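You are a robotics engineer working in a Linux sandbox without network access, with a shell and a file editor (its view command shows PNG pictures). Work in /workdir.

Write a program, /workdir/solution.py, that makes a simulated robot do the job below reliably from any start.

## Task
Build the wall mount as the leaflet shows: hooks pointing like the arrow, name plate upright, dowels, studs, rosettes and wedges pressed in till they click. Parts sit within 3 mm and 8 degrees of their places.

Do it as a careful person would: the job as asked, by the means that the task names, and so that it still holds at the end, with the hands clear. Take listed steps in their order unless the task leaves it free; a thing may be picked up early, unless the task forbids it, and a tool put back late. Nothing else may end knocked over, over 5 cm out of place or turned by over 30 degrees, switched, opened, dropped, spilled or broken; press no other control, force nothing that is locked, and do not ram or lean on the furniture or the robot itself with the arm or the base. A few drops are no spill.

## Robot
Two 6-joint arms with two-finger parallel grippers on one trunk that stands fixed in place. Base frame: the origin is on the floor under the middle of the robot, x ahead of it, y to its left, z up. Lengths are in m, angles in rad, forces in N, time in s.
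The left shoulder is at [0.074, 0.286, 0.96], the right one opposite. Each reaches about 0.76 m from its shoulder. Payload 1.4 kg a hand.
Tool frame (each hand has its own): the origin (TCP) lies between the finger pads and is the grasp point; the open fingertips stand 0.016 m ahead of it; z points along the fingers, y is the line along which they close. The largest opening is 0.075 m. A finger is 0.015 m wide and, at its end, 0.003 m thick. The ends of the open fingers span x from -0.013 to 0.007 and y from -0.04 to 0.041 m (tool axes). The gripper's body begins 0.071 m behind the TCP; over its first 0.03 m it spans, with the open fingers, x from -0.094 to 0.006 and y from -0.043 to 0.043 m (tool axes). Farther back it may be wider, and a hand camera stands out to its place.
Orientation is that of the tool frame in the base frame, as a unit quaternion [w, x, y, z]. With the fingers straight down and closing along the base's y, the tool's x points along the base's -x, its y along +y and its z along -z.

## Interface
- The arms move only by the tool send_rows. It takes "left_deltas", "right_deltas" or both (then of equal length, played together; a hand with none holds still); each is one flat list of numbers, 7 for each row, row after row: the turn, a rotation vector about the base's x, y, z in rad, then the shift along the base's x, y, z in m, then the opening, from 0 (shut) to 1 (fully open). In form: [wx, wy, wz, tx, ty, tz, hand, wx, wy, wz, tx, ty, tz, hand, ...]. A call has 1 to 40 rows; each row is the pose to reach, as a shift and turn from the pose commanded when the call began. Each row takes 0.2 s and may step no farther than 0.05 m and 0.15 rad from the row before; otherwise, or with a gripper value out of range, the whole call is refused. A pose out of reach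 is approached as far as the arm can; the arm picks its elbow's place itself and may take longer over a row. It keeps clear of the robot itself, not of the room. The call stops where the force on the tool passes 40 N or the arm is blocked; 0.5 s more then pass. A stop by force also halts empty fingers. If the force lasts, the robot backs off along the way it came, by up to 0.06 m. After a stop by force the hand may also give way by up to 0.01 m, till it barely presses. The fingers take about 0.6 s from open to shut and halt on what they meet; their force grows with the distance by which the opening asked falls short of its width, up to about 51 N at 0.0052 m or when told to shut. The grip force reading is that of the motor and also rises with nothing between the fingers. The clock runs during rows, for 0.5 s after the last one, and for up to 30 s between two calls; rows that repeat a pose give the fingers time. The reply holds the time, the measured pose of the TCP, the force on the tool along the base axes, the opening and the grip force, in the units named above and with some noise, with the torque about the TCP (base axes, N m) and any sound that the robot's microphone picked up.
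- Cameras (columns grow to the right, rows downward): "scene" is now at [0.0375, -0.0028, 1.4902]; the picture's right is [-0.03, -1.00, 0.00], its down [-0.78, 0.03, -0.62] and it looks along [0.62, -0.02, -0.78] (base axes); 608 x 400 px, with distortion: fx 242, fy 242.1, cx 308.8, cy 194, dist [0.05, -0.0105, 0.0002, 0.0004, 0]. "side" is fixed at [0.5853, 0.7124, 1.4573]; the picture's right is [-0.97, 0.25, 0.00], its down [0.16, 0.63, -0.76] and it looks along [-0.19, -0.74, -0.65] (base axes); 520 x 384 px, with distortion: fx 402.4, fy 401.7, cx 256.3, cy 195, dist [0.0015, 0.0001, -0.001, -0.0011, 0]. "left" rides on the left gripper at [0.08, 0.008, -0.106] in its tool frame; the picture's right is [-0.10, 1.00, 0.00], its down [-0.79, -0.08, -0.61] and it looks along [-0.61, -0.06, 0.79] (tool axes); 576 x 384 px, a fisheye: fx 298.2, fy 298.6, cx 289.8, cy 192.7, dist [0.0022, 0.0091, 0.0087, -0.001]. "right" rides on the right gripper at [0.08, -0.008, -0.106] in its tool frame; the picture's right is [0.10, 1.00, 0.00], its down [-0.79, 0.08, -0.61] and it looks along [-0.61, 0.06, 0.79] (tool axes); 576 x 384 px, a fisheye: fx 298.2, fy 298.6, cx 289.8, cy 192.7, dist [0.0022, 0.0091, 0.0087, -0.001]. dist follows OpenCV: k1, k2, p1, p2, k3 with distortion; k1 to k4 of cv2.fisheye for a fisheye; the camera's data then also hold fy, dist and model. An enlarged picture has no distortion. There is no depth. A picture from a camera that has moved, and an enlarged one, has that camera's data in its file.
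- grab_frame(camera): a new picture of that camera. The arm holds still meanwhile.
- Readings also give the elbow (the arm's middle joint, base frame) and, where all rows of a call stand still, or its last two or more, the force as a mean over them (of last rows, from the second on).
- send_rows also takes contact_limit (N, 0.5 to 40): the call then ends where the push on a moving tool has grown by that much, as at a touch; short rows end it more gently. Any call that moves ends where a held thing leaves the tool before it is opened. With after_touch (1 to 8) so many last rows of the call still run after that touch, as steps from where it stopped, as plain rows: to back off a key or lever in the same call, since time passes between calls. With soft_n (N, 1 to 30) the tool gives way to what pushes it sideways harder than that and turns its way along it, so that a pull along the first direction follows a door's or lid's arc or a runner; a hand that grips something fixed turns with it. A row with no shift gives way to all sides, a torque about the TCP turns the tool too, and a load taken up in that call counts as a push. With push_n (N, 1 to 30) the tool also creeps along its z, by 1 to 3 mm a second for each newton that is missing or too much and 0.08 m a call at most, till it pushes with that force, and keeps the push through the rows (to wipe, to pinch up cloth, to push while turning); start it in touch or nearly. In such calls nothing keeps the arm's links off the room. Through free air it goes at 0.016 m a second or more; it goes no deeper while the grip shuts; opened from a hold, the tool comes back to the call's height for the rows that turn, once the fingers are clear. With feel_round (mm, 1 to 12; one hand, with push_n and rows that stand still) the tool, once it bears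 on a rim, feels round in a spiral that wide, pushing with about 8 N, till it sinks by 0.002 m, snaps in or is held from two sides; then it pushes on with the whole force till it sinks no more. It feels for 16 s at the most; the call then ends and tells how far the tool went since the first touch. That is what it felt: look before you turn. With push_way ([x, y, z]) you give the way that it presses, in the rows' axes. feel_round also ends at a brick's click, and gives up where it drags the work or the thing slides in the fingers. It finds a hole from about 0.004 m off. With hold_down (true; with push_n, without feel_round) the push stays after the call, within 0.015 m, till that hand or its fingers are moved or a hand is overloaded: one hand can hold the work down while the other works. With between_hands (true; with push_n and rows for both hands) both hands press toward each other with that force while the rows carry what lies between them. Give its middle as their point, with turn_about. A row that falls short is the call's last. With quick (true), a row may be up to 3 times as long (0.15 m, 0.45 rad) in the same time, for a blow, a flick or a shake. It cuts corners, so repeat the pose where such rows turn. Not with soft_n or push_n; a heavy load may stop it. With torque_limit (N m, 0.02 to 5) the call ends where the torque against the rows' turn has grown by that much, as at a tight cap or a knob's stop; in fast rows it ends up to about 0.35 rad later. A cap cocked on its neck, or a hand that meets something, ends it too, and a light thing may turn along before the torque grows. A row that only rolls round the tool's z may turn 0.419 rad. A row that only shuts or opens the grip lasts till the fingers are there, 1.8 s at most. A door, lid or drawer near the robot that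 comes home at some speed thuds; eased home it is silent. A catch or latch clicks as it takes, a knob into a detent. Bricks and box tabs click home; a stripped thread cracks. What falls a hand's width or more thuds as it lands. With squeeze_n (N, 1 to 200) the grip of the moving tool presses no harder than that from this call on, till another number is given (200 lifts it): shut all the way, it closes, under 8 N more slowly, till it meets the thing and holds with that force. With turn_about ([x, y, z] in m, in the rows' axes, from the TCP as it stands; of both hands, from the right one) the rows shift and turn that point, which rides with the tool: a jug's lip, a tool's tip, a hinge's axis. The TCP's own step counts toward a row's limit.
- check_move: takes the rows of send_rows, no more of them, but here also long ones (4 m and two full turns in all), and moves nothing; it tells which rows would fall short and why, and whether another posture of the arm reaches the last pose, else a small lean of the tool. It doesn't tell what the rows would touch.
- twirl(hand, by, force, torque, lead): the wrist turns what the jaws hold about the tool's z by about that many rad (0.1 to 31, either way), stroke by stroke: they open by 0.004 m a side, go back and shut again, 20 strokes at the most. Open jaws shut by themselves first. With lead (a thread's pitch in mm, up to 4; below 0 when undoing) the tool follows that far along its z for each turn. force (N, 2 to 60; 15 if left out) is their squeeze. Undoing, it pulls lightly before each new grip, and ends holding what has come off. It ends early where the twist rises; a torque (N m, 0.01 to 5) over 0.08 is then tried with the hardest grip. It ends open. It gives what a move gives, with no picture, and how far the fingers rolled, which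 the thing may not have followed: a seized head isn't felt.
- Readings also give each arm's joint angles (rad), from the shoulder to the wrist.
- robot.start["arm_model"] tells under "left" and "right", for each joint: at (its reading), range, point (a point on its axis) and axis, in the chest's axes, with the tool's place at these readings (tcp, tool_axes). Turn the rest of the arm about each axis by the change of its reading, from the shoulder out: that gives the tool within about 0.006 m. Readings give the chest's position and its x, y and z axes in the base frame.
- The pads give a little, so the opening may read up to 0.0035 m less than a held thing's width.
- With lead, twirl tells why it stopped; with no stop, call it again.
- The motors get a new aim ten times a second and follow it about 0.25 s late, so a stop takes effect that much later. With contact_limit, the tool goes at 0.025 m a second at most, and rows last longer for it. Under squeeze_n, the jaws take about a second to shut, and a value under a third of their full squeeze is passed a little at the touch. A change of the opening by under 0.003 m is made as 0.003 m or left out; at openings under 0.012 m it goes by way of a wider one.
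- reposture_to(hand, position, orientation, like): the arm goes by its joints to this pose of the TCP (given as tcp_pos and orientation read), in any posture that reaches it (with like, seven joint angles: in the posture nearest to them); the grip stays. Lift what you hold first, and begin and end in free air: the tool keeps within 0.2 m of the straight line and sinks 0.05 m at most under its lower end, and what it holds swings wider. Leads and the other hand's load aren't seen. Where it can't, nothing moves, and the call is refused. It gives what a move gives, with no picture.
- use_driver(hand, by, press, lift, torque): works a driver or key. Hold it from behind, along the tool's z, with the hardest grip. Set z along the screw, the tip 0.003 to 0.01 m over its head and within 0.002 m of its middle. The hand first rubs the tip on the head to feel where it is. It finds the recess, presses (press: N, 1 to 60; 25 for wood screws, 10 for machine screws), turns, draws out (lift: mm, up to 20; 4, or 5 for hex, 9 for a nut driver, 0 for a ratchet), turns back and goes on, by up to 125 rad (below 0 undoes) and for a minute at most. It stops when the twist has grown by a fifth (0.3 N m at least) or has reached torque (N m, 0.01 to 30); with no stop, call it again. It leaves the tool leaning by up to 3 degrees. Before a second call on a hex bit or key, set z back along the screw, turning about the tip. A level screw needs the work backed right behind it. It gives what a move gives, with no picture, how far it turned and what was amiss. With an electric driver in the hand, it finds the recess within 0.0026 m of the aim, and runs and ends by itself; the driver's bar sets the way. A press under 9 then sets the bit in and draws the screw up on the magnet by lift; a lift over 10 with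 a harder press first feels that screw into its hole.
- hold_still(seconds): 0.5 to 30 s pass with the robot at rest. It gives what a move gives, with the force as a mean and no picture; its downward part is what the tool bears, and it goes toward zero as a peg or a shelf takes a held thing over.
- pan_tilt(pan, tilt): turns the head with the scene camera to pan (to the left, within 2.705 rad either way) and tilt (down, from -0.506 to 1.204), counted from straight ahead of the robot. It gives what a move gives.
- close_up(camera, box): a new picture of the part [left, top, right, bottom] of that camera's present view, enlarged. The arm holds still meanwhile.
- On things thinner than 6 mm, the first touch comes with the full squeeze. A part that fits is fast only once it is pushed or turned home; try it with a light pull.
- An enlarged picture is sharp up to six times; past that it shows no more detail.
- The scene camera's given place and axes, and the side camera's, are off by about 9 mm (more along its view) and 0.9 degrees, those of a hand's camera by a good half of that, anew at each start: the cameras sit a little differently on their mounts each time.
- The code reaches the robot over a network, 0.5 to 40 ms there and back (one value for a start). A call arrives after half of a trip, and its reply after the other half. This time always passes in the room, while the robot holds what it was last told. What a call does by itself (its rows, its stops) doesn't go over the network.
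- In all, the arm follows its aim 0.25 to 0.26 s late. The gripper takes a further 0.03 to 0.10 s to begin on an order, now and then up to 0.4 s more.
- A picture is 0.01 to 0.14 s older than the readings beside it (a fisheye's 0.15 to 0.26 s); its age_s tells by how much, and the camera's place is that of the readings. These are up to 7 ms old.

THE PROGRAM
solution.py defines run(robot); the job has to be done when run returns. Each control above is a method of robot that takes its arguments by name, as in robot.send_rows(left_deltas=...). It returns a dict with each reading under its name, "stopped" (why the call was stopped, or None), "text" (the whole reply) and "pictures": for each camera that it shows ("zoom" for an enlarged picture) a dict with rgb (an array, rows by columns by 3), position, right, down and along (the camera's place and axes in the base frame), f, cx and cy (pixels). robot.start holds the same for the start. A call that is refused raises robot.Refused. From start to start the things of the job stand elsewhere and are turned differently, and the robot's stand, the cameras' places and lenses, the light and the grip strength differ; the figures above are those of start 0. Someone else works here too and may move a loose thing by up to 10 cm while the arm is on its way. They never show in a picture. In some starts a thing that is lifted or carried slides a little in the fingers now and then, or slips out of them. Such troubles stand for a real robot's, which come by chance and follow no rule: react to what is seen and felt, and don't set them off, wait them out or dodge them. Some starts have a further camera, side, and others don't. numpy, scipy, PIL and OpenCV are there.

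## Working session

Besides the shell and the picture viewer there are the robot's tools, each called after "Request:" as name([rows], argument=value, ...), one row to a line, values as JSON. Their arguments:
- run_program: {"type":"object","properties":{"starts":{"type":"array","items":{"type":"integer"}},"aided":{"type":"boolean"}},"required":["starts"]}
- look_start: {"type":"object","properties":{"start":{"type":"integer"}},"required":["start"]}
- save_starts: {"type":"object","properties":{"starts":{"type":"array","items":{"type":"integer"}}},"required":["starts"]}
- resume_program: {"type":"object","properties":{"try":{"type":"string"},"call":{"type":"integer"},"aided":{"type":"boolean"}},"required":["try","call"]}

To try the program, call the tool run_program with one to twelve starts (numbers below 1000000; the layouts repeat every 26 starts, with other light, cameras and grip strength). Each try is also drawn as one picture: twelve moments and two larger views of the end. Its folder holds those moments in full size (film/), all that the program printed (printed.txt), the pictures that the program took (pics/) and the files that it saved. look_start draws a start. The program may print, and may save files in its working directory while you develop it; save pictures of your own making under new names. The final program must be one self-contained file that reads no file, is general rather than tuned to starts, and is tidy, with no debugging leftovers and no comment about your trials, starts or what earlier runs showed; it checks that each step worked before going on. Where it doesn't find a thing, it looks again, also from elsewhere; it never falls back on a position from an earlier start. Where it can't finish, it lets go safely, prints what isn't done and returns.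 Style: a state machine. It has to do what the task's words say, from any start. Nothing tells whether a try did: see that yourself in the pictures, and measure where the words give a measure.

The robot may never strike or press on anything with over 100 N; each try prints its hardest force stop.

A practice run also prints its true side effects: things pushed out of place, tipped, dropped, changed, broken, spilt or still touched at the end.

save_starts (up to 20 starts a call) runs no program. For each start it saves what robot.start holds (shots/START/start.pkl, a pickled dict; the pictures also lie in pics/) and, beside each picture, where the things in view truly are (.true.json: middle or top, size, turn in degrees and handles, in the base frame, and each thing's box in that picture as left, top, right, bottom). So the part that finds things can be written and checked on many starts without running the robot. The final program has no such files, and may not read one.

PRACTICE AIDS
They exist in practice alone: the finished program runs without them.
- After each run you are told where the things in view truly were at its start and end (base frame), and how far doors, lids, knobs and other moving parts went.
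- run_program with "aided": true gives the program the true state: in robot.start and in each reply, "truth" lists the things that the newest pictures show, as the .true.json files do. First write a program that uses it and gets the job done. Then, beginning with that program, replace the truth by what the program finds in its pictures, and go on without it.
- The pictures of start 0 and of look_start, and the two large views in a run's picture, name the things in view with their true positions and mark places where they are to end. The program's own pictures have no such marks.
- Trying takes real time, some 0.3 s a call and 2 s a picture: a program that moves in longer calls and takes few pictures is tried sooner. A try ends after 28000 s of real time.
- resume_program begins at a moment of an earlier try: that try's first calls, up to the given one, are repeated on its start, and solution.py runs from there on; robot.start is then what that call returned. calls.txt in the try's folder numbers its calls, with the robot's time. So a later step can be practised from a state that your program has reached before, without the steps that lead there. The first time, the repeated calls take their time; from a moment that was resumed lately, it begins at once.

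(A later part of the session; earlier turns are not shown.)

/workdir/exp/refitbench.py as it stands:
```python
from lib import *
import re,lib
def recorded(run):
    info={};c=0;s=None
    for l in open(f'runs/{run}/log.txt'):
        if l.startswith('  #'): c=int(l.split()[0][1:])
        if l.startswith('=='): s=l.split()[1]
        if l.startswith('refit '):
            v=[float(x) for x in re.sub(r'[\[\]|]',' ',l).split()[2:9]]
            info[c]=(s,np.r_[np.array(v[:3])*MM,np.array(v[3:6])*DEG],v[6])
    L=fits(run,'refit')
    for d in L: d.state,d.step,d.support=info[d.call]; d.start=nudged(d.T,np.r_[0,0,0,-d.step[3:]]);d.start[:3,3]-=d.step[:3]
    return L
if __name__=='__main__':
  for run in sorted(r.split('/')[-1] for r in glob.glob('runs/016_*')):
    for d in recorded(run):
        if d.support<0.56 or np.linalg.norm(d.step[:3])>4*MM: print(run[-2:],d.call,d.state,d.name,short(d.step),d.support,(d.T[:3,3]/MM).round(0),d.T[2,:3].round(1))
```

```bash
cd /workdir && cat src/62_holding.py src/46_grips.py
```

```text
# ---------------------------------------------------------------- parts seen from near

# The reaches of a fit to a close-up, from round to round.
FINE = (2 * MM, 1 * MM, 0.5 * MM, 0.35 * MM)


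def likely_moves_of(part):
    """How far a part that stands by itself is likely to be from where it was seen."""
    if part.place:
        return likely_moves(1 * MM, 2 * MM, 2 * DEG, 2 * DEG)
    level = any(abs(part.pose[2, :3] @ rest.pose[2, :3]) > 0.995 for rest in part.kind.rests[:2])
    spins = is_round(part.kind) and abs(part.pose[2, 2]) > 0.97
    return likely_moves(2 * MM, (0.3 if level else 1.5) * MM, (1 if level else 4) * DEG, 1e-4 if spins else 5 * DEG)


def rival_poses(part, open_places):
    """Other poses in which a part may be that doesn't show well where it was seen, each with a toll on its support."""
    def part_way_in(place):
        return [(0.03, shifted(place.pose, EZ * up)) for up in np.arange(0, place.travel + MM, 3 * MM)]

    T, place = part.pose, part.place
    if place and place.clicks:
        return part_way_in(place)
    near, far = drum(0, 0, 4 * MM, [0])[::4], drum(0, 0, 9 * MM, [0])[::2]
    rivals = [(0.05, shifted(T, by)) for by in (*near, *far)]
    rivals += [(0.05, nudged(T, np.r_[0, 0, 0, 0, 0, turn * DEG], part.middle)) for turn in (-7, 7)]
    if place:
        return [(-0.1, place.pose)] + rivals * (part.kind is not HOOK)
    rivals += [rival for place in open_places if place.kind is part.kind and apart(place.pose, T)[0] < 0.04
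               for rival in part_way_in(place)]
    return rivals + [(0.15 if part.seen_closely else 0.06, shifted(U, by))
                     for U in turned_over(part.kind, T) for by in (0, *near)]


def with_peg(view, guess, others):
    """A rosette's rim looks alike from both sides. If a guess has the dome toward the camera where the view shows
    the peg, the guess for that; else the guess itself."""
    T, moves = guess.pose, likely_moves(2 * MM, 2 * MM, 6 * DEG, 6 * DEG)
    centre, axis = apply(T, EZ * 0.016), T[:3, 2]
    sight = unit(view.eye - centre)
    for other in (-axis, axis - 2 * (axis @ sight) * sight) if axis @ sight > 0.3 else ():
        turn = unit(np.cross(axis, other + T[:3, 0] * 1e-3)) * np.arccos(np.clip(axis @ other, -1, 1))
        U, weights = fit_pose([view], ROSETTE.shape, nudged(T, np.r_[0, 0, 0, turn], centre), moves, others, (3 * MM, *FINE[:3]))
        if weights.mean() > 0.55 and fit_pose([view], PEG, U, moves * 0.01, others, FINE[2:3])[1].mean() > 0.58:
            return Guess(weights.mean(), U)
    return guess


def fit_at_rest(part, close, others, earlier, open_places=()):
    """The edges' support and the pose of a part that stands by itself, by a close-up and by earlier views."""
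    kind, moves = part.kind, likely_moves_of(part)

    def fit(views, T, freedom, reaches, toll):
        T, weights = fit_pose(views, kind.shape, T, freedom, others, reaches)
        return Guess(weights.sum() / (len(weights) + 3) - toll, T)

    def finish(T, toll):
        T = fit([*earlier, close], T, moves, FINE[1:3], toll).pose
        return fit([close], T, moves * 0.1, FINE[2:3], toll)

    best = finish(fit([close], part.pose, moves, (5 * MM, 2 * MM), 0).pose, 0)
    if best.score < 0.7 or not part.seen_closely:
        rough = [(fit([close], T, moves, (3 * MM, 1.5 * MM), toll), toll) for toll, T in rival_poses(part, open_places)]
        rough.sort(key=lambda entry: -entry[0].score)
        best = best_first([best] + [finish(guess.pose, toll) for guess, toll in rough[:4]])[0]
    if kind is ROSETTE and not part.place:
        best = with_peg(close, best, others)
    if kind is PLATE and abs(best.pose[2, 2]) > 0.7 and not earlier:
        T, clear = read_label(close, best.pose)
        log("label", clear, apart(T, best.pose)[1])  # dev
        best = Guess(best.score, T) if clear > 0.08 else best
    return best


def pinched(held, grip):
    """Where a part that lies between open fingers at held comes to lie when they shut on it in about that grip."""
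    pad = pose(EZ * 0.01)
    return nudged(inverse(grip), difference(held @ grip @ pad, pad) * (1, 0, 1, 0, 1, 0), pad[:3, 3])


def keeps_still(view, earlier, shape, T, fingers):
    """Whether the grain of a held part shows just where it did in an earlier picture of the hand's camera."""
    scale = view.scale_at(T[:3, 3]) * MM
    inside = cv2.erode(painted(view, *fingers, painted(view, shape, T), 0), None, iterations=int(scale) + 1) > 0
    pixels = np.stack(np.meshgrid(*map(np.arange, view.size)), -1)
    grains = []
    for light in (view.light, sample(earlier.light, (pixels - view.middle) / view.focal * earlier.focal + earlier.middle)):
        smooth = cv2.GaussianBlur(np.log(light.sum(2) + 0.02), (0, 0), max(scale * 0.7, 1), sigmaY=max(scale / 4, 0.8))
        bends = cv2.Sobel(smooth, cv2.CV_32F, 0, 2)
        grains.append(bends / np.sqrt(cv2.GaussianBlur(bends * bends, (0, 0), scale * 2) + 1e-12) * inside)
    here, *aside = ((grains[0] * np.roll(grains[1], int(by * scale), 0)).sum() / (inside.sum() + 200)
                    for by in (0, *np.outer((0.6, 1, 1.5, 2, 2.5, 3), (1, -1)).ravel()))
    return here > max(max(aside) + 0.04, 0.14)


def fit_in_fingers(view, shape, T, tool, others, still, pressing, margin):
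    """The edges' support and the pose of a held part that was last at T. If it seems to have slid along the pads or
    turned between them, that has to fit better by the margin and by a toll; one that keeps still has not slid."""
    x, y, z = tool[:3, :3].T
    across, none = unit(np.cross(y, apply(T, shape.middle) - view.eye)), np.zeros(3)
    moves = np.array([(*across * 1.2 * MM, *none), (*np.cross(y, across) * 0.35 * MM, *none), (*y * 0.7 * MM, *none),
                      (*none, *y * 0.8 * DEG), (*none, *x * 2 * DEG), (*none, *z * 1 * DEG)])

    def telling(line):
        """How much each point tells of a move between the pads."""
        return 1 - 0.6 * (line.out @ y) ** 2

    def fit(start, freedom, reaches):
        U, _ = fit_pose([view], shape, start, freedom, others, reaches, 0.05 * MM + shape.rounding * 0.3)
        line = outline(view, shape, U, others)
        if len(line.points) < 8:
            return Guess(0.0, start)
        match = EdgeMatch(view, line, max(2.0, 0.8 * MM * view.scale_at(U[:3, 3])))
        weights = match.nearest(np.zeros(len(line.points)), 0.4)[1]
        return Guess(0.3 + telling(line) @ (weights - 0.3) / max(telling(line).sum(), total), U)

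    def likeliest(changes, freedom, reaches):
        """The tolls and the guesses that come of the best few of these tolls, shifts and turns."""
        rough = [(toll, fit(nudged(T, np.r_[shift, y * angle * DEG], apply(tool, EZ * 0.01)), freedom, reaches))
                 for toll, shift, angle in changes]
        rough.sort(key=lambda entry: entry[0] - entry[1].score)
        return [(toll, fit(guess.pose, freedom, FINE[2:])) for toll, guess in rough[:4]]

    total = telling(outline(view, shape, T, others)).sum()
    near = fit(T, moves, FINE)
    if near.score > (0.42 if still else 0.7):
        return near
    slides = (0,) if still else (0, 2, 4, 6, 8, 11) + (-2, -4, -6) * pressing
    down = unit(y * y[2] - EZ) * MM
    found = [(0, near)] + likeliest([(margin + 0.012 * abs(slide) + (0.15 if angle else 0.03), down * slide, angle)
                                     for slide in slides for angle in (0, 4, -4, 9, -9, 15, -15)
                                     if slide * angle == 0 or near.score < 0.4], moves, FINE[:2])
    if not pressing and max(guess.score for _, guess in found) < 0.45:
        found += likeliest([(margin + 0.15, way * 4 * MM, angle) for way in (none, x, -x, z, -z) for angle in range(-40, 41, 8)],
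                           likely_moves(2 * MM, 2 * MM, 0.05, 0.05), (4 * MM, *FINE[:2]))
    log("  slid?", slides[1:2], short(difference(near.pose, T)), near.score, *[(short(difference(g.pose, T)), round(float(g.score - t), 2)) for t, g in found[1::4]])  # dev
    return max(found, key=lambda entry: entry[1].score - entry[0])[1]


def fits_mouth(kind, miss, slack):
    """Whether a part that is off by this shift and turn will go into its place."""
    x, y, _, roll, pitch, yaw = np.abs(miss) / slack
    if is_round(kind):
        return np.hypot(x, y) < 0.72 * MM and max(roll, pitch) < 1.5 * DEG
    along, across, length = {HOOK: (1.5, 0.4, 12), BATTEN: (0.9, 1.0, 79), PLATE: (0.7, 0.7, 31), WEDGE: (0.7, 1.0, 0)}[kind]
    return x < along * MM and y + length * MM * yaw < across * MM and max(roll, pitch) < 1.5 * DEG
# ---------------------------------------------------------------- grips and places

PAD = np.array([(7, 16), (-5, 16), (-28, -9), (7, -9)], np.float32)
PAD_SPOTS = np.array([(3.5, 12.5), (-2.5, 12.5), (1, 11), (0.5, 7), (-2, 2)]) * MM


class Grips:
    """The ways to hold a kind of part: tool poses in the part's frame, their widths and their weakness, and
    how far back along the fingers the hand is clear of the part.

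    Each pinch is the axis along which the fingers close, the width there, the corners of the faces that the pads
    may bear on, and the points on which to put the pads. Lengths are in millimetres.
    """

    def __init__(self, kind, pinches):
        found = []
        for axis, width, (low, high), anchors in pinches:
            face = box_corners(*[np.arange(a, b + 0.1, 0.7) for a, b in zip(low, high)]) * MM
            face = face[::len(face) // 1500 + 1]
            for anchor, angle, (x, z) in itertools.product(anchors, np.arange(-180, 180, 5) * DEG, PAD_SPOTS):
                along = rotation(axis * angle) @ -(EX if axis[2] else EZ)
                T = pose(np.array(anchor) * MM, np.column_stack([np.cross(axis, along), axis, along])) @ pose((-x, 0, -z))
                hold = self.hold(apply(inverse(T), face)[:, ::2] / MM)
                skin = apply(inverse(T), kind.shape.skin)
                if hold > 2.5 and self.fits(skin, width * MM):
                    nearest = skin[np.abs(skin[:, 0]) < 0.012, 2].min()
                    weakness = 1.5 * max(1 - hold / 13, 0) ** 2 + 0.6 * abs(axis[2])
                    found.append((T, width * MM, weakness, TIP - nearest + 0.01))
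        self.poses, self.widths, self.weakness, self.retreats = map(np.array, zip(*found))

    @staticmethod
    def hold(face):
        """How far the face stretches over the pad, leaving out the pad's border."""
        normals = unit(np.roll(PAD, -1, 0) - PAD) @ [(0, 1), (-1, 0)]
        covered = face[(face @ normals.T - (PAD * normals).sum(1) > 1.5).all(1)]
        return np.linalg.norm(np.ptp(covered, axis=0)) if len(covered) else 0.0

    @staticmethod
    def fits(skin, width):
        """Whether the gripper can come in along its fingers without touching the part."""
        x, y, z = skin.T
        far, thick = (np.interp(-z, -FINGER[:, 0], FINGER[:, column]) for column in (1, 2))
        beside = (np.abs(y) > width / 2 + 0.3 * MM) & (np.abs(y) < width / 2 + thick + 0.01)
        beside &= (z < TIP + 2 * MM) & (x < FINGER_EDGE + 2 * MM) & (x > far - 3 * MM)
        return not (beside | ((z < -0.05) & (x < 0.02)) | ((z < -0.09) & (x < 0.11))).any()


def along_z(*heights):
    return [(0, 0, z) for z in heights]


def end_on(length, x, y, asides=(0,)):
    """The pinches that hold a part by its two ends, with the pads that far beside its axis."""
    anchors = [(aside, 0, length / 2) for aside in asides]
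    return [(way * EZ, length, ((-x, -y, length / 2), (x, y, length / 2)), anchors) for way in (1, -1)]


PINCHES = {
    DOWEL: [(EY, 12, ((0, 0, 1.5), (0, 0, 32.5)), along_z(17, 23, 29)), end_on(34, 3, 3)[0]],
    BATTEN: [(EY, 40, ((-45, 0, 0), (45, 0, 14)), [(x, 0, z) for x in (-15, 0, 15) for z in (7, 10)]),
             (EX, 49.2, ((0, -10, 0), (0, 10, 14)), [(0, y, z) for y in (-2.5, 0, 2.5) for z in (9, 12)])],
    PLATE: [(way * EX, 32, ((0, -30, 0), (0, 30, 9)), [(0, y, z) for y in (-8, 8) for z in (2, 5, 7.5)])
            for way in (1, -1)],
    STUD: [(EY, 14, ((0, 0, 19), (0, 0, 27)), along_z(21, 23, 25)), *end_on(30, 2, 2)],
    ROSETTE: [(EY, 28, ((0, 0, 11), (0, 0, 20)), along_z(13.5, 15.5, 17.5)), *end_on(26, 2, 2)],
    HOOK: [pinch for way in (1, -1) for pinch in (
        (way * EY, 19, ((-12, 0, 0), (12, 0, 68)), along_z(35, 48, 59)),
        (way * EX, 24, ((0, -9.5, 0), (0, 9.5, 49)), along_z(24, 33)),
        (way * EX, 40, ((8, -9.5, 58), (8, 9.5, 62)), [(8, 0, 58)]))],
    WEDGE: [(EY, 18, ((-3.5, 0, 11), (3.5, 0, 36)),
             [(0, 0, 22), (0, 0, 31), (-1.5, 0, 33), (-3, 0, 33), (2.5, 0, 31), (-2.5, 0, 20), (2.5, 0, 20)]),
            (EX, 7, ((0, -9, 11), (0, 9, 36)), along_z(22, 30)), *end_on(36, 2, 8, (-1.5, -3))]}


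@functools.lru_cache(maxsize=None)
def grips_of(kind):
    return Grips(kind, PINCHES[kind])


def also_askew(grips):
    """These grips, and the same with the fingers leaning to either side: the pads then hold a flat part by two edges."""
    turns = [nudged(np.eye(4), np.r_[0, 0, 0, EX * angle * DEG], EZ * 0.012) for angle in (0, -12, 12)]
    return SimpleNamespace(poses=np.vstack([grips.poses @ turn for turn in turns]), retreats=np.tile(grips.retreats, 3),
                           widths=np.add.outer((0, MM, MM), grips.widths).ravel(),
                           weakness=np.add.outer((0, 1.5, 1.5), grips.weakness).ravel())


def is_round(kind):
    return kind.rests[0].period == 0


def lies_level(part):
    """Whether a part stands on its foot or lies flat on a side."""
    return np.abs(part.pose[2, :3]).max() > 0.995 or is_round(part.kind) and abs(part.pose[2, 2]) < 0.1


def alike(kind, T):
    """The poses in which the part would fill the same space as at T, as far as they matter for a grip."""
    spins = [0] if kind in (PLATE, HOOK) else [0, np.pi]
    if is_round(kind) and abs(T[2, 2]) > 0.97:
        spins = np.arange(24) * np.pi / 12
    elif is_round(kind):
        T = T @ flat_pose(0, 0, 0, np.arctan2(T[2, 1], T[2, 0]))
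    poses = [T @ flat_pose(0, 0, 0, spin) for spin in spins]
    if kind in (DOWEL, BATTEN):
        poses += [U @ pose(2 * kind.shape.middle, rotation(EY * np.pi)) for U in poses]
    return np.array(poses)


def turned_over(kind, T):
    """The poses that may be mistaken for T from afar, since the part fills much the same box in them."""
    level = unit(T[:3, np.abs(T[2, :3]).argmin()] * (1, 1, 0))
    axes = [EZ, level, np.cross(EZ, level)] if kind in (STUD, ROSETTE, HOOK, WEDGE) else []
    return [nudged(T, np.r_[0, 0, 0, axis * np.pi], apply(T, kind.shape.middle)) for axis in axes]


class Place:
    """Where a part belongs: its pose there, how far it slides in from above, and whether it clicks.

    Its guides are the place of the part through which it goes, and then that of the part along which it slides.
    """

    def __init__(self, kind, x, y, z, travel, clicks=False, guides=()):
        self.kind, self.pose, self.travel, self.clicks, self.guides = kind, flat_pose(x, y, z), travel, clicks, guides

    def mouth(self, height):
        """The pose at that height over the one in which the part begins to enter; in a slot, that is farther back."""
        behind = {HOOK: 1.5 * MM, WEDGE: 0.7 * MM + max(height - 3 * MM, 0) / 2}.get(self.kind, 0)
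        return shifted(self.pose, (-behind, 0, self.travel + height))

    @property
    def last_rim(self):
        """The part's height below which it has passed the mouths of all its holes."""
        return BOARD if self.kind is STUD else self.pose[2, 3] + self.travel

    def nearest(self, T):
        """Of the poses that fill the same space as T, the one that is turned most like this place."""
        poses = alike(self.kind, T)
        best = poses[apart(poses, self.pose)[1].argmin()]
        return best @ flat_pose(0, 0, 0, -yaw_of(best)) if is_round(self.kind) else best

    def holding(self, T):
        """The pose of a part that is seen in this place at T; a flat one has play, and the others only their height."""
        if self.kind in (BATTEN, PLATE):
            return self.nearest(T)
        return shifted(self.pose, EZ * max(self.nearest(T)[2, 3] - self.pose[2, 3], 0))

    def takes(self, T, slack):
        """Whether a part at T is in this place, though maybe not yet all the way down; slack scales what is allowed."""
        step = difference(self.nearest(T), self.pose)
        spots = np.c_[STUD_HOLES, (0, 0)] if self.kind is PLATE else np.zeros((1, 3))
        aside = np.linalg.norm((apply(self.nearest(T), spots) - apply(self.pose, spots))[:, :2], axis=1).max()
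        return (aside < (2 if self.kind is PLATE else 3) * MM * slack and -3 * MM < step[2] < max(self.travel - 2 * MM, 2 * MM * slack)
                and np.linalg.norm(step[3:]) < (7 if step[2] < 2 * MM else 14) * DEG * slack)


SLOTS = [(x, y) for x in (0.041, -0.041) for y in (0.075, -0.075)]
DOWEL_PLACES = [Place(DOWEL, x, y, 6 * MM, 13 * MM, True) for x, y in DOWEL_HOLES]
BATTEN_PLACES = {y: Place(BATTEN, 0, y, BOARD, 21 * MM) for y in (0.075, -0.075)}
PLATE_PLACE = Place(PLATE, 0, 0, BOARD, 0)
HOOK_PLACES = [Place(HOOK, x + 3.4 * MM, y, BOARD, 14 * MM, guides=[BATTEN_PLACES[y]]) for x, y in SLOTS]
# The leaflet's steps. Within a step, far places come before near ones, whose parts would be in the hand's way.
STAGES = [DOWEL_PLACES[:2], DOWEL_PLACES[2:], list(BATTEN_PLACES.values()), [PLATE_PLACE],
          [Place(STUD, x, y, 9 * MM, 19 * MM, True, [PLATE_PLACE]) for x, y in STUD_HOLES],
          [Place(ROSETTE, x, y, 8 * MM, 11 * MM, True) for x, y in ROSETTE_HOLES], HOOK_PLACES[:2], HOOK_PLACES[2:],
          [Place(WEDGE, x - 12.5 * MM, y, BOARD, 14 * MM, True, [BATTEN_PLACES[y], hook])
           for (x, y), hook in zip(SLOTS, HOOK_PLACES)]]
PLACES = [place for stage in STAGES for place in stage]
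```

```bash
cd /workdir && cat lib.py; cat exp/refit2.py; cat src/05_dev.py; ls exp | tr '\n' ' '; df -h /workdir | tail -1
```

```text
import glob as _g
for _f in sorted(_g.glob('/workdir/src/*.py')): exec(compile(open(_f).read(),_f,'exec'))
import pickle,json,glob,time,sys
np.set_printoptions(precision=4,suppress=True,linewidth=200)
def loadpic(f):
    p=json.load(open(f[:-4]+'.json')); p={k:(np.array(v) if isinstance(v,list) else v) for k,v in p.items()}
    p['rgb']=cv2.imread(f)[:,:,::-1].copy(); return p
def overlay(view,items,scale=2,others=(),gamma=0.8):
    im=cv2.resize((255*(view.rgb/255.)**gamma).astype('u1'),None,fx=scale,fy=scale,interpolation=cv2.INTER_CUBIC)
    for k,(s,T) in enumerate(items):
        o=outline(view,s,T,[x for j,x in enumerate(items) if j!=k]+list(others))
        for u in view.project(o.points):
            cv2.circle(im,(int((u[0]+.5)*scale*16-8),int((u[1]+.5)*scale*16-8)),12,(255,0,0) if k==0 else (0,255,0),-1,cv2.LINE_AA,4)
    return im
def show(ims,out='v/a.png',cols=2):
    h=max(i.shape[0] for i in ims);w=max(i.shape[1] for i in ims);M=np.zeros((h*((len(ims)+cols-1)//cols),w*cols,3),'u1')
    for k,i in enumerate(ims): M[(k//cols)*h:(k//cols)*h+i.shape[0],(k%cols)*w:(k%cols)*w+i.shape[1]]=i if i.ndim==3 else i[...,None]
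    cv2.imwrite('/workdir/'+out,M[:,:,::-1])
def kept(run):
    L=pickle.load(open(f'/workdir/runs/{run}/keep.pkl','rb'))
    for k in L:
        v=View.__new__(View);v.__dict__.update(k['state']);v.blurs={};k['view']=v
    return L
def asview(d):
    v=View.__new__(View);v.__dict__.update(d);v.blurs={};v.faint=.15;return v
def mosaics():
    return {s:{**d,'m':asview(d['m']),'wide':asview(d['wide'])} for s,d in pickle.load(open('/workdir/v/mos.pkl','rb')).items()}
def shape_named(n):
    return gripper_shape(n) if isinstance(n,int) else TRAY if n=='tray' else LEAFLET if n=='leaflet' else next(k for k in KINDS if k.name==n).shape
def fits(run,tag=None,kind=None):
    L=[]
    with open(f'/workdir/runs/{run}/fits.pkl','rb') as f:
        while True:
            try: d=pickle.load(f)
            except EOFError: break
            if tag in (None,d['tag']) and kind in (None,d['items'][0][0]): L.append(SimpleNamespace(run=run,name=d['items'][0][0],T=d['items'][0][1],**d))
    return L
def opened(d):
    f=[picfiles(d.run)[d.shot]]
    d.view=View(loadpic(f[0]));d.view.pose=d.pose;d.shape=shape_named(d.name);d.hid=[(shape_named(n),T) for n,T in d.others];d.tool=d.others[0][1];d.file=f[0]
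    return d
@functools.lru_cache(None)
def picfiles(run):
    calls=[int(l.split()[0][1:]) for l in open(f'/workdir/runs/{run}/log.txt') if l.startswith('  #') and l.split()[1] in ('grab_frame','close_up')]
    fs=sorted((f for f in glob.glob(f'/workdir/runs/{run}/pics/*.png') if '/000_' not in f),key=lambda f:int(f.split('/')[-1].split('_')[0]))
    assert len(fs)==len(calls),(len(fs),len(calls))
    return dict(zip(calls,fs))

def job_at(run,state,nth=-1):
    """The job as it was on the nth entry into a state."""
    calls=[];c=0
    for l in open(f'/workdir/runs/{run}/log.txt'):
        if l.startswith('  #'): c=int(l.split()[0][1:])
        if l.startswith('== '+state): calls.append(c)
    job=Job(SimpleNamespace(start={}));load_state(job,f'/workdir/runs/{run}',calls[nth],state);return job
from lib import *
import lib
from refitbench import recorded
lib.log=lambda *a:None
t0=time.process_time();n=0;ims=[]
for run in sorted(r.split('/')[-1] for r in glob.glob('runs/%s_*'%sys.argv[1])):
    prev=None
    for d in recorded(run):
        opened(d);kind=next(k for k in KINDS if k.name==d.name);d.view.faint=0.07 if d.shape.size<=0.1 else .15
        part=Part(kind,d.start);second=d.state=='APPROACH' and prev and prev.state=='APPROACH' and d.call-prev.call<=3
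        part.seen_closely=bool(second) or d.state=='CHECK' and prev and prev.name==d.name and prev.support>.45
        if d.state=='CHECK': part.place=next((p for p in PLACES if p.kind is kind and apart(p.nearest(d.start),p.pose)[0]<14*MM and apart(p.nearest(d.start),p.pose)[1]<.3),None)
        s,T=fit_at_rest(part,d.view,d.hid,[]);n+=1;prev=d
        e=difference(alike(kind,T),d.T);e=e[np.linalg.norm(e[:,3:],axis=1).argmin()]
        if np.linalg.norm(e[:3])>1*MM or np.linalg.norm(e[3:])>4*DEG or s<.45:
            print(run[-2:],d.call,d.state,d.name,'P' if part.place else '','old %.2f new %.2f'%(d.support,s),short(e),(T[:3,3]/MM).round(1),T[2,:3].round(1))
            im=cv2.resize(overlay(d.view,[(d.shape,T)],1,d.hid),(300,200),interpolation=cv2.INTER_AREA);cv2.putText(im,'%s #%d %.2f'%(run[-2:],d.call,s),(3,14),0,.5,(255,255,0),1);ims.append(im)
print(n,(time.process_time()-t0)/n);show(ims[:30],cols=5)
import pickle, time, os  # dev
np.set_printoptions(precision=3, suppress=True, linewidth=220)  # dev
LOG = [None]  # dev
def log(*a):  # dev
    if LOG[0] is None: LOG[0] = open("log.txt", "w", buffering=1) if "runs" in os.getcwd() else __import__("sys").stdout  # dev
    __import__('builtins').print(*[round(float(v), 3) if isinstance(v, (float, np.floating)) else v for v in a], file=LOG[0])  # dev
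def short(d): return "[%s | %s]" % (" ".join("%.1f" % v for v in d[:3] * 1000), " ".join("%.1f" % v for v in d[3:] / DEG))  # dev
CALLS = [0]; TRUTH = [None]; FAULTS = np.random.default_rng(); DROP = [False]  # dev
FAKE = [os.path.exists("/workdir/fake.txt") and "runs" in os.getcwd() and os.getcwd().split("start")[-1] in open("/workdir/fake.txt").read().split()]  # dev
def inject(rig, arm, poses):  # dev
    """Practice only: lets the part fall somewhere along a carry, as a slip would."""  # dev
    wanted, DROP[0] = DROP[0], False  # dev
    if not wanted or not os.path.exists("/workdir/inject.txt") or FAULTS.random() > eval(open("/workdir/inject.txt").read())[wanted]: return False  # dev
    k = min(int(FAULTS.uniform(0.3, 0.95) * len(poses)), len(poses) - 3, 37); log("INJECT at row", k, "of", len(poses))  # dev
    steps = difference(np.array(poses[:k + 2]), arm.commanded)  # dev
    rig.call("send_rows", **{arm.hand + "_deltas": np.c_[steps[:, 3:], steps[:, :3], np.r_[np.zeros(k), [min(1, arm.gap / FULL_GAP + .15)] * 2]].ravel().tolist()})  # dev
    arm.commanded = arm.read; rig.set_gap(arm, 0); BEFORE["dropped"] = True; return True  # dev
def trace(control, arguments, rig):  # dev
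    CALLS[0] += 1; r = rig.reply  # dev
    if r.get("truth") and arguments.get("camera") == "scene" and control == "grab_frame": TRUTH[0] = r["truth"]  # dev
    if control in ("grab_frame", "close_up"): return log("  #%d" % CALLS[0], control, arguments["camera"])  # dev
    extra = [l for l in r["text"].split("\n") if not l.startswith(("left", "right", "chest", "head", "clock", "truth", "stops so far"))]  # dev
    for a in rig.arms:  # dev
        rows = arguments.get(a.hand + "_deltas")  # dev
        if rows: log("  #%d t%.0f" % (CALLS[0], r["clock"]), a.hand, len(rows) // 7, {k: (np.round(v, 2).tolist()) for k, v in arguments.items() if "deltas" not in k} or "", "at", (a.pose_at(a.q)[:3, 3] * 1000).round(1), "F", r[a.hand + "_wrist_force"], "gap %.1f/%.0f" % (a.gap * 1000, r[a.hand + "_grip_force"]), *[e[:150] for e in extra[:2]])  # dev
STARTED = time.time()  # dev
SAID = []  # dev
def print(*a, **k):  # dev
    if "runs" not in os.getcwd(): return __import__("builtins").print(*a, **k)  # dev
    log("SAY", *a); SAID.append(a)  # dev
    if str(a[0]).startswith(("Done", "Not done")): __import__("builtins").print(*a, "said", len(SAID) - 1, "calls", CALLS[0], "%.0f s" % (time.time() - STARTED))  # dev
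BEFORE = {}  # dev
def give_up(job, kind):  # dev
    limit = float(open("/workdir/limit.txt").read()) if os.path.exists("/workdir/limit.txt") else 99  # dev
    if job.setbacks - BEFORE.setdefault(kind, job.setbacks) < limit: return False  # dev
    log("GIVE UP", kind.name); STAGES[:] = [s for s in STAGES if s[0].kind is not kind and kind not in [g.kind for g in s[0].guides]]; return True  # dev
def try_shove(job):  # dev
    part = job.transfer.part  # dev
    if not os.path.exists("/workdir/shove.txt") or not BEFORE.pop("dropped", None) or not part.seen_closely and FAULTS.random() > float(open("/workdir/shove.txt").read()): return False  # dev
    job.part = part; return True  # dev
def lean(T): return "%+.0f/%.0f" % (np.arccos(-T[2, 2]) / DEG * np.sign(-T[2, 0] + 1e-9), np.arctan2(-T[0, 1], T[1, 1]) / DEG)  # dev
def snap(tag, view, items, scale=None, others=()):  # dev
    if "runs" not in os.getcwd(): return  # dev
    os.makedirs("dbg", exist_ok=True)  # dev
    scale = scale or (2 if view.fisheye else 1)  # dev
    im = cv2.resize(view.rgb, None, fx=scale, fy=scale, interpolation=cv2.INTER_CUBIC)  # dev
    for s, T in items:  # dev
        for u in view.project(outline(view, s, T, others).points):  # dev
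            cv2.circle(im, (int((u[0] + .5) * scale * 16 - 8), int((u[1] + .5) * scale * 16 - 8)), 16, (0, 255, 0), -1, cv2.LINE_AA, 4)  # dev
    cv2.imwrite("dbg/%04d_%s.jpg" % (CALLS[0], tag), im[:, :, ::-1], [cv2.IMWRITE_JPEG_QUALITY, 85])  # dev
    if tag != "stock":  # dev
        names = {id(k.shape): k.name for k in KINDS} | {id(TRAY): "tray", id(LEAFLET): "leaflet"}  # dev
        named = lambda L: [(names.get(id(s)) or round(float(np.abs(s.corners[:, 1]).min() * 2000)), T) for s, T in L]  # dev
        with open("fits.pkl", "ab") as f: pickle.dump(dict(call=CALLS[0], tag=tag, shot=view.shot, pose=view.pose, items=named(items), others=named(others)), f)  # dev
class Keeper(pickle.Pickler):  # dev
    def persistent_id(self, o):  # dev
        if isinstance(o, Kind): return ("kind", KINDS.index(o))  # dev
        if isinstance(o, Place): return ("place", PLACES.index(o))  # dev
        if isinstance(o, Arm): return ("arm", HANDS.index(o.hand))  # dev
        if isinstance(o, Part): return ("part", id(o), KINDS.index(o.kind), o.pose, o.place and PLACES.index(o.place), o.home, o.seen_closely, o.doubtful)  # dev
def checkpoint(job, state):  # dev
    if "runs" not in os.getcwd() or job.bench is None: return  # dev
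    b = job.bench; tr = job.transfer and tuple(job.transfer._replace(source=tuple(job.transfer.source), target=tuple(job.transfer.target)))  # dev
    d = dict(state=state.name, call=CALLS[0], parts=b.parts, failures=b.failures, doubts=b.doubts, truth=TRUTH[0], leaflet=b.leaflet[0][1], head=job.rig.head.pose, shot=job.rig.head.picture, clicked=job.rig.clicked,  # dev
             arms=[{k: v for k, v in a.__dict__.items() if k != "linkage"} for a in job.rig.arms], arm=job.arm, part=job.part, transfer=tr, target=job.target and tuple(job.target), held=job.held, tries=dict(job.tries), setbacks=job.setbacks)  # dev
    with open("states.pkl", "ab") as f: Keeper(f).dump(d)  # dev
def load_state(job, folder, call, state=None):  # dev
    made = {}  # dev
    class Loader(pickle.Unpickler):  # dev
        def persistent_load(self, p):  # dev
            if p[0] == "part":  # dev
                part = made.setdefault(p[1], Part(KINDS[p[2]], p[3])); part.pose, part.place, part.home, part.seen_closely = p[3], None if p[4] is None else PLACES[p[4]], p[5], p[6]; part.doubtful = len(p) > 7 and p[7]  # dev
                return part  # dev
            return {"kind": KINDS, "place": PLACES, "arm": job.rig.arms}[p[0]][p[1]]  # dev
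    with open(folder + "/states.pkl", "rb") as f:  # dev
        while True:  # dev
            made.clear(); d = Loader(f).load()  # dev
            if d["call"] == call and state in (None, d["state"]): break  # dev
    for a, k in zip(job.rig.arms, d["arms"]):  # dev
        a.__dict__.update(k)  # dev
        if len(a.errors) == 15: a.errors = Arm.USUAL.copy(); q = a.q; a.q, T = a.sightings.pop(); a.learn(a.base @ T); a.learn(a.base @ T); a.q = q  # dev
    job.rig.head = View({**d["shot"], "rgb": np.zeros((400, 608, 3), np.uint8)}); job.rig.head.pose = d["head"]; job.rig.clicked = d["clicked"]  # dev
    job.bench = Bench(job.rig.arms, d["leaflet"]); job.bench.parts, job.bench.failures, job.bench.doubts, TRUTH[0] = d["parts"], d["failures"], d.get("doubts", []), d.get("truth")  # dev
    t = d["transfer"]; job.transfer = t and Transfer(*t[:4], Station(*t[4]), Station(*t[5]), *t[6:])  # dev
    job.arm, job.part, job.target, job.held, job.tries, job.setbacks = d["arm"], d["part"], d["target"] and Station(*d["target"]), d["held"], Counter(d.get("tries", {})), d.get("setbacks", 0)  # dev
    CALLS[0] = call  # dev
    return State[d["state"]]  # dev
def resumed(job, state):  # dev
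    if not os.path.exists("/workdir/resume.txt"): return state  # dev
    folder, call, *name = open("/workdir/resume.txt").read().split(); os.remove("/workdir/resume.txt")  # dev
    return load_state(job, "/workdir/runs/" + folder, int(call), *name)  # dev
def inspect(job):  # dev
    if job.held is not None or job.bench is None or os.path.exists("/workdir/noinspect.txt"): return  # dev
    for arm in job.rig.arms:  # dev
        view = job.look_from(arm, (-0.02, 0.06, 0.15), 0, 10)  # dev
        for part in job.bench.parts:  # dev
            if part.place and part.middle[1] * arm.side > -0.01 and job.shows(view, part):  # dev
                s, T = fit_at_rest(part, job.rig.look_closely(arm, view, part), job.hiding(view, part), [view]); log("   final", part.kind.name, short(difference(T, part.place.pose)), s)  # dev
all.sh armfit.py armfit2.py armfit3.py armfit4.py ba.py ba2.py base.py c62.py col.py common.py dbg.py det.py e1.py e11.py e2.py e3.py e4.py e_check.py ed10.py ed11.py ed12.py ed13.py ed20.py ed21.py ed8.py ed9.py entries.py ev.py fing.py fing2.py fing3.py heldbench.py label2.py lags.py lookbench.py looks.py lookstat.py lookvar.py lookvar2.py lookvar3.py meas.py middling.py mirror.py mirror2.py mirror3.py mirror4.py mk.sh mos.py p1.py pics.py plan.py planall.sh platefit.py prepress.py prismfit.py qcheck.py radial.py raw.py rect.py refit2.py refitbench.py s1.py s2.py s3.py s4.py s5.py s6.py s7.py s8.py s9.py servo_tail.py sh1.py shapefit.py smoke.py sol_016.py sol_018.py sol_019.py sol_020.py sol_022.py sol_023.py src_ctx4 stray.py strays.py stretch.py stuck.py t1.py t2.py t3.py t4.py t5.py t_turned.py tex.py w1.py w2.py wpress.py /dev/vda        252G   13G   69G  16% /
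```

```bash
cd /workdir && rm -f shove.txt fake.txt && cat exp/dbg.py exp/pics.py exp/raw.py exp/refitbench.py; grep -n "refit\|SAY" runs/023_start86/log.txt | tail -40 | cut -c1-170
```

```text
import cv2,glob,sys,numpy as np
run,lo,hi=sys.argv[1],int(sys.argv[2]),int(sys.argv[3]); tags=sys.argv[4].split(',') if len(sys.argv)>4 else ('refit','held','grasp')
fs=[f for f in sorted(glob.glob(f'/workdir/runs/{run}/dbg/*.jpg')) if lo<=int(f.split('/')[-1][:4])<=hi and f.split('_')[-1][:-4] in tags][:12]
ims=[]
for f in fs:
    im=cv2.imread(f); im=(255*(im/255.)**0.7).astype(np.uint8); im=cv2.resize(im,(390,260),interpolation=cv2.INTER_AREA); cv2.putText(im,f.split('/')[-1][:-4],(4,16),0,.55,(0,255,255),2); ims.append(im)
cols=4 if len(ims)>6 else 3
while len(ims)%cols: ims.append(ims[0]*0)
cv2.imwrite('/workdir/v/a.png',np.vstack([np.hstack(ims[i:i+cols]) for i in range(0,len(ims),cols)]))
import glob,cv2,numpy as np,sys
# pics.py size run:call ...
S=int(sys.argv[1]);ims=[]
for a in sys.argv[2:]:
    run,c=a.split(':');f=glob.glob(f'/workdir/runs/{run}/dbg/{int(c):04d}_*.jpg')[0]
    im=cv2.imread(f);h,w=im.shape[:2];k=S/max(h,w);im=cv2.resize(im,None,fx=k,fy=k,interpolation=cv2.INTER_AREA)
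    im=(255*(im/255.)**.8).astype('u1')
    M=np.zeros((S,S,3),'u1');M[:im.shape[0],:im.shape[1]]=im
    cv2.putText(M,a,(3,14),0,.5,(0,0,255),1);ims.append(M)
n=min(len(ims),1300//S);ims+=[ims[0]*0]*(-len(ims)%n)
cv2.imwrite('/workdir/v/a.png',np.vstack([np.hstack(ims[k:k+n]) for k in range(0,len(ims),n)]))
# raw.py SIZE run:call ... : raw pictures side by side
from lib import *
S=int(sys.argv[1]);ims=[]
for a in sys.argv[2:]:
    run,c=a.split(':');im=cv2.imread(picfiles(run)[int(c)])[:,:,::-1];k=S/max(im.shape[:2]);im=cv2.resize(im,None,fx=k,fy=k,interpolation=cv2.INTER_AREA if k<1 else cv2.INTER_CUBIC).copy()
    cv2.putText(im,a,(3,14),0,.5,(255,0,0),1);ims.append(im)
show(ims,cols=min(len(ims),1300//S))
from lib import *
import re,lib
def recorded(run):
    info={};c=0;s=None
    for l in open(f'runs/{run}/log.txt'):
        if l.startswith('  #'): c=int(l.split()[0][1:])
        if l.startswith('=='): s=l.split()[1]
        if l.startswith('refit '):
            v=[float(x) for x in re.sub(r'[\[\]|]',' ',l).split()[2:9]]
            info[c]=(s,np.r_[np.array(v[:3])*MM,np.array(v[3:6])*DEG],v[6])
    L=fits(run,'refit')
    for d in L: d.state,d.step,d.support=info[d.call]; d.start=nudged(d.T,np.r_[0,0,0,-d.step[3:]]);d.start[:3,3]-=d.step[:3]
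    return L
if __name__=='__main__':
  for run in sorted(r.split('/')[-1] for r in glob.glob('runs/016_*')):
    for d in recorded(run):
        if d.support<0.56 or np.linalg.norm(d.step[:3])>4*MM: print(run[-2:],d.call,d.state,d.name,short(d.step),d.support,(d.T[:3,3]/MM).round(0),d.T[2,:3].round(1))
2001:refit hook [-2.2 -0.7 -0.0 | -0.0 -0.3 0.2] 0.826 at [-39.8 -75.7  19. ]
2022:refit wedge [0.7 0.2 0.4 | 0.2 -1.2 -0.2] 0.825 at [-144.2 -377.9    0.4]
2028:refit wedge [-0.5 -0.1 0.2 | -0.1 0.3 0.1] 0.892 at [-144.6 -378.1    0.6]
2105:refit wedge [-0.4 0.0 0.2 | 0.1 0.2 -0.5] 0.647 at [ -75.3 -378.1    0.2]
2111:refit wedge [-0.2 -0.1 0.3 | -0.0 0.3 0.1] 0.661 at [ -75.4 -378.1    0.5]
2169:refit wedge [-0.1 -0.2 0.4 | -0.3 0.0 0.5] 0.664 at [-105.6 -187.2    0.4]
2188:refit wedge [0.2 1.3 0.6 | -0.1 0.1 -0.2] 0.785 at [-105.3 -186.     1. ]
2194:refit wedge [0.0 0.3 -0.0 | -0.2 0.0 -0.3] 0.91 at [-105.3 -185.7    1. ]
2268:refit wedge [0.0 0.1 0.2 | 0.2 -0.3 -0.3] 0.65 at [  -4.8 -378.     0.2]
2274:refit wedge [0.4 -0.1 0.5 | -0.1 -0.8 -1.0] 0.63 at [  -4.5 -378.1    0.7]
2320:refit wedge [-0.1 -0.0 0.4 | 0.0 0.1 -0.0] 0.749 at [-105.8 -187.8    0.4]
2342:refit wedge [-0.1 0.1 0.3 | -0.0 -0.6 0.0] 0.854 at [-105.9 -187.7    0.7]
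2348:refit wedge [-0.1 -0.0 -0.1 | -0.0 -0.1 -0.1] 0.928 at [-106.  -187.7    0.6]
2441:refit wedge [0.5 0.1 0.3 | 0.2 -1.2 -0.1] 0.653 at [  65.6 -378.     0.3]
2447:refit wedge [-0.2 0.1 0.3 | 0.1 -0.4 0.1] 0.738 at [  65.5 -377.8    0.6]
2500:refit wedge [-0.2 0.0 0.6 | 0.0 0.4 0.7] 0.783 at [-147.1    2.3    0.6]
2520:refit wedge [-0.1 0.1 0.2 | -0.0 -0.9 -0.4] 0.866 at [-147.1    2.4    0.8]
2526:refit wedge [0.2 -0.0 -0.2 | -0.0 -0.3 -0.2] 0.921 at [-147.     2.3    0.6]
2601:refit wedge [0.0 -0.4 -5.9 | -0.3 -0.1 -0.4] 0.877 at [ 28.5 -75.4  20.8]
2640:refit wedge [0.8 0.5 4.3 | 0.3 0.6 0.1] 0.227 at [ 29.3 -74.5  25.1]
2641:SAY The wedge is not where it was taken to be.
2663:refit wedge [0.2 19.2 -11.0 | -3.2 0.1 -90.0] 0.325 at [ 27.6 -73.6  22. ]
2664:SAY The wedge is not where it was taken to be.
2686:refit wedge [-0.8 11.2 -0.0 | -0.1 -0.0 0.1] 0.747 at [ 51.2 -81.6  33. ]
2689:SAY No hand can take the wedge as it lies.
2718:refit wedge [-22.5 5.3 -11.0 | -0.0 0.3 -90.4] 0.266 at [ 28.6 -76.3  22. ]
2719:SAY The wedge is not where it was taken to be.
2742:refit wedge [-0.0 11.2 0.0 | 0.1 0.0 0.1] 0.844 at [ 51.9 -81.5  33. ]
2745:SAY No hand can take the wedge as it lies.
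2765:refit wedge [-23.2 5.0 -11.1 | -0.3 0.0 -91.4] 0.247 at [ 28.7 -76.5  21.9]
2766:SAY The wedge is not where it was taken to be.
2788:refit wedge [-1.0 9.1 -0.0 | -0.0 -0.1 0.1] 0.441 at [-33.  -83.5  33. ]
2791:SAY No hand can take the wedge as it lies.
2813:refit wedge [-0.1 10.8 -0.0 | 0.0 -0.0 -0.3] 0.794 at [-31.8 -81.7  33. ]
2816:SAY No hand can take the wedge as it lies.
2838:refit wedge [0.5 1.3 -0.0 | 0.2 -0.2 -1.0] 0.053 at [-33.1 -91.2  33. ]
2839:SAY The wedge is not where it was taken to be.
2862:refit wedge [-23.4 16.9 -5.0 | 0.1 0.0 -88.4] 0.41 at [ 28.6 -75.9  28. ]
2894:refit wedge [-1.3 0.1 -9.7 | 0.4 4.3 -0.3] 0.867 at [ 27.2 -74.9  18.3]
2936:SAY Done.
```

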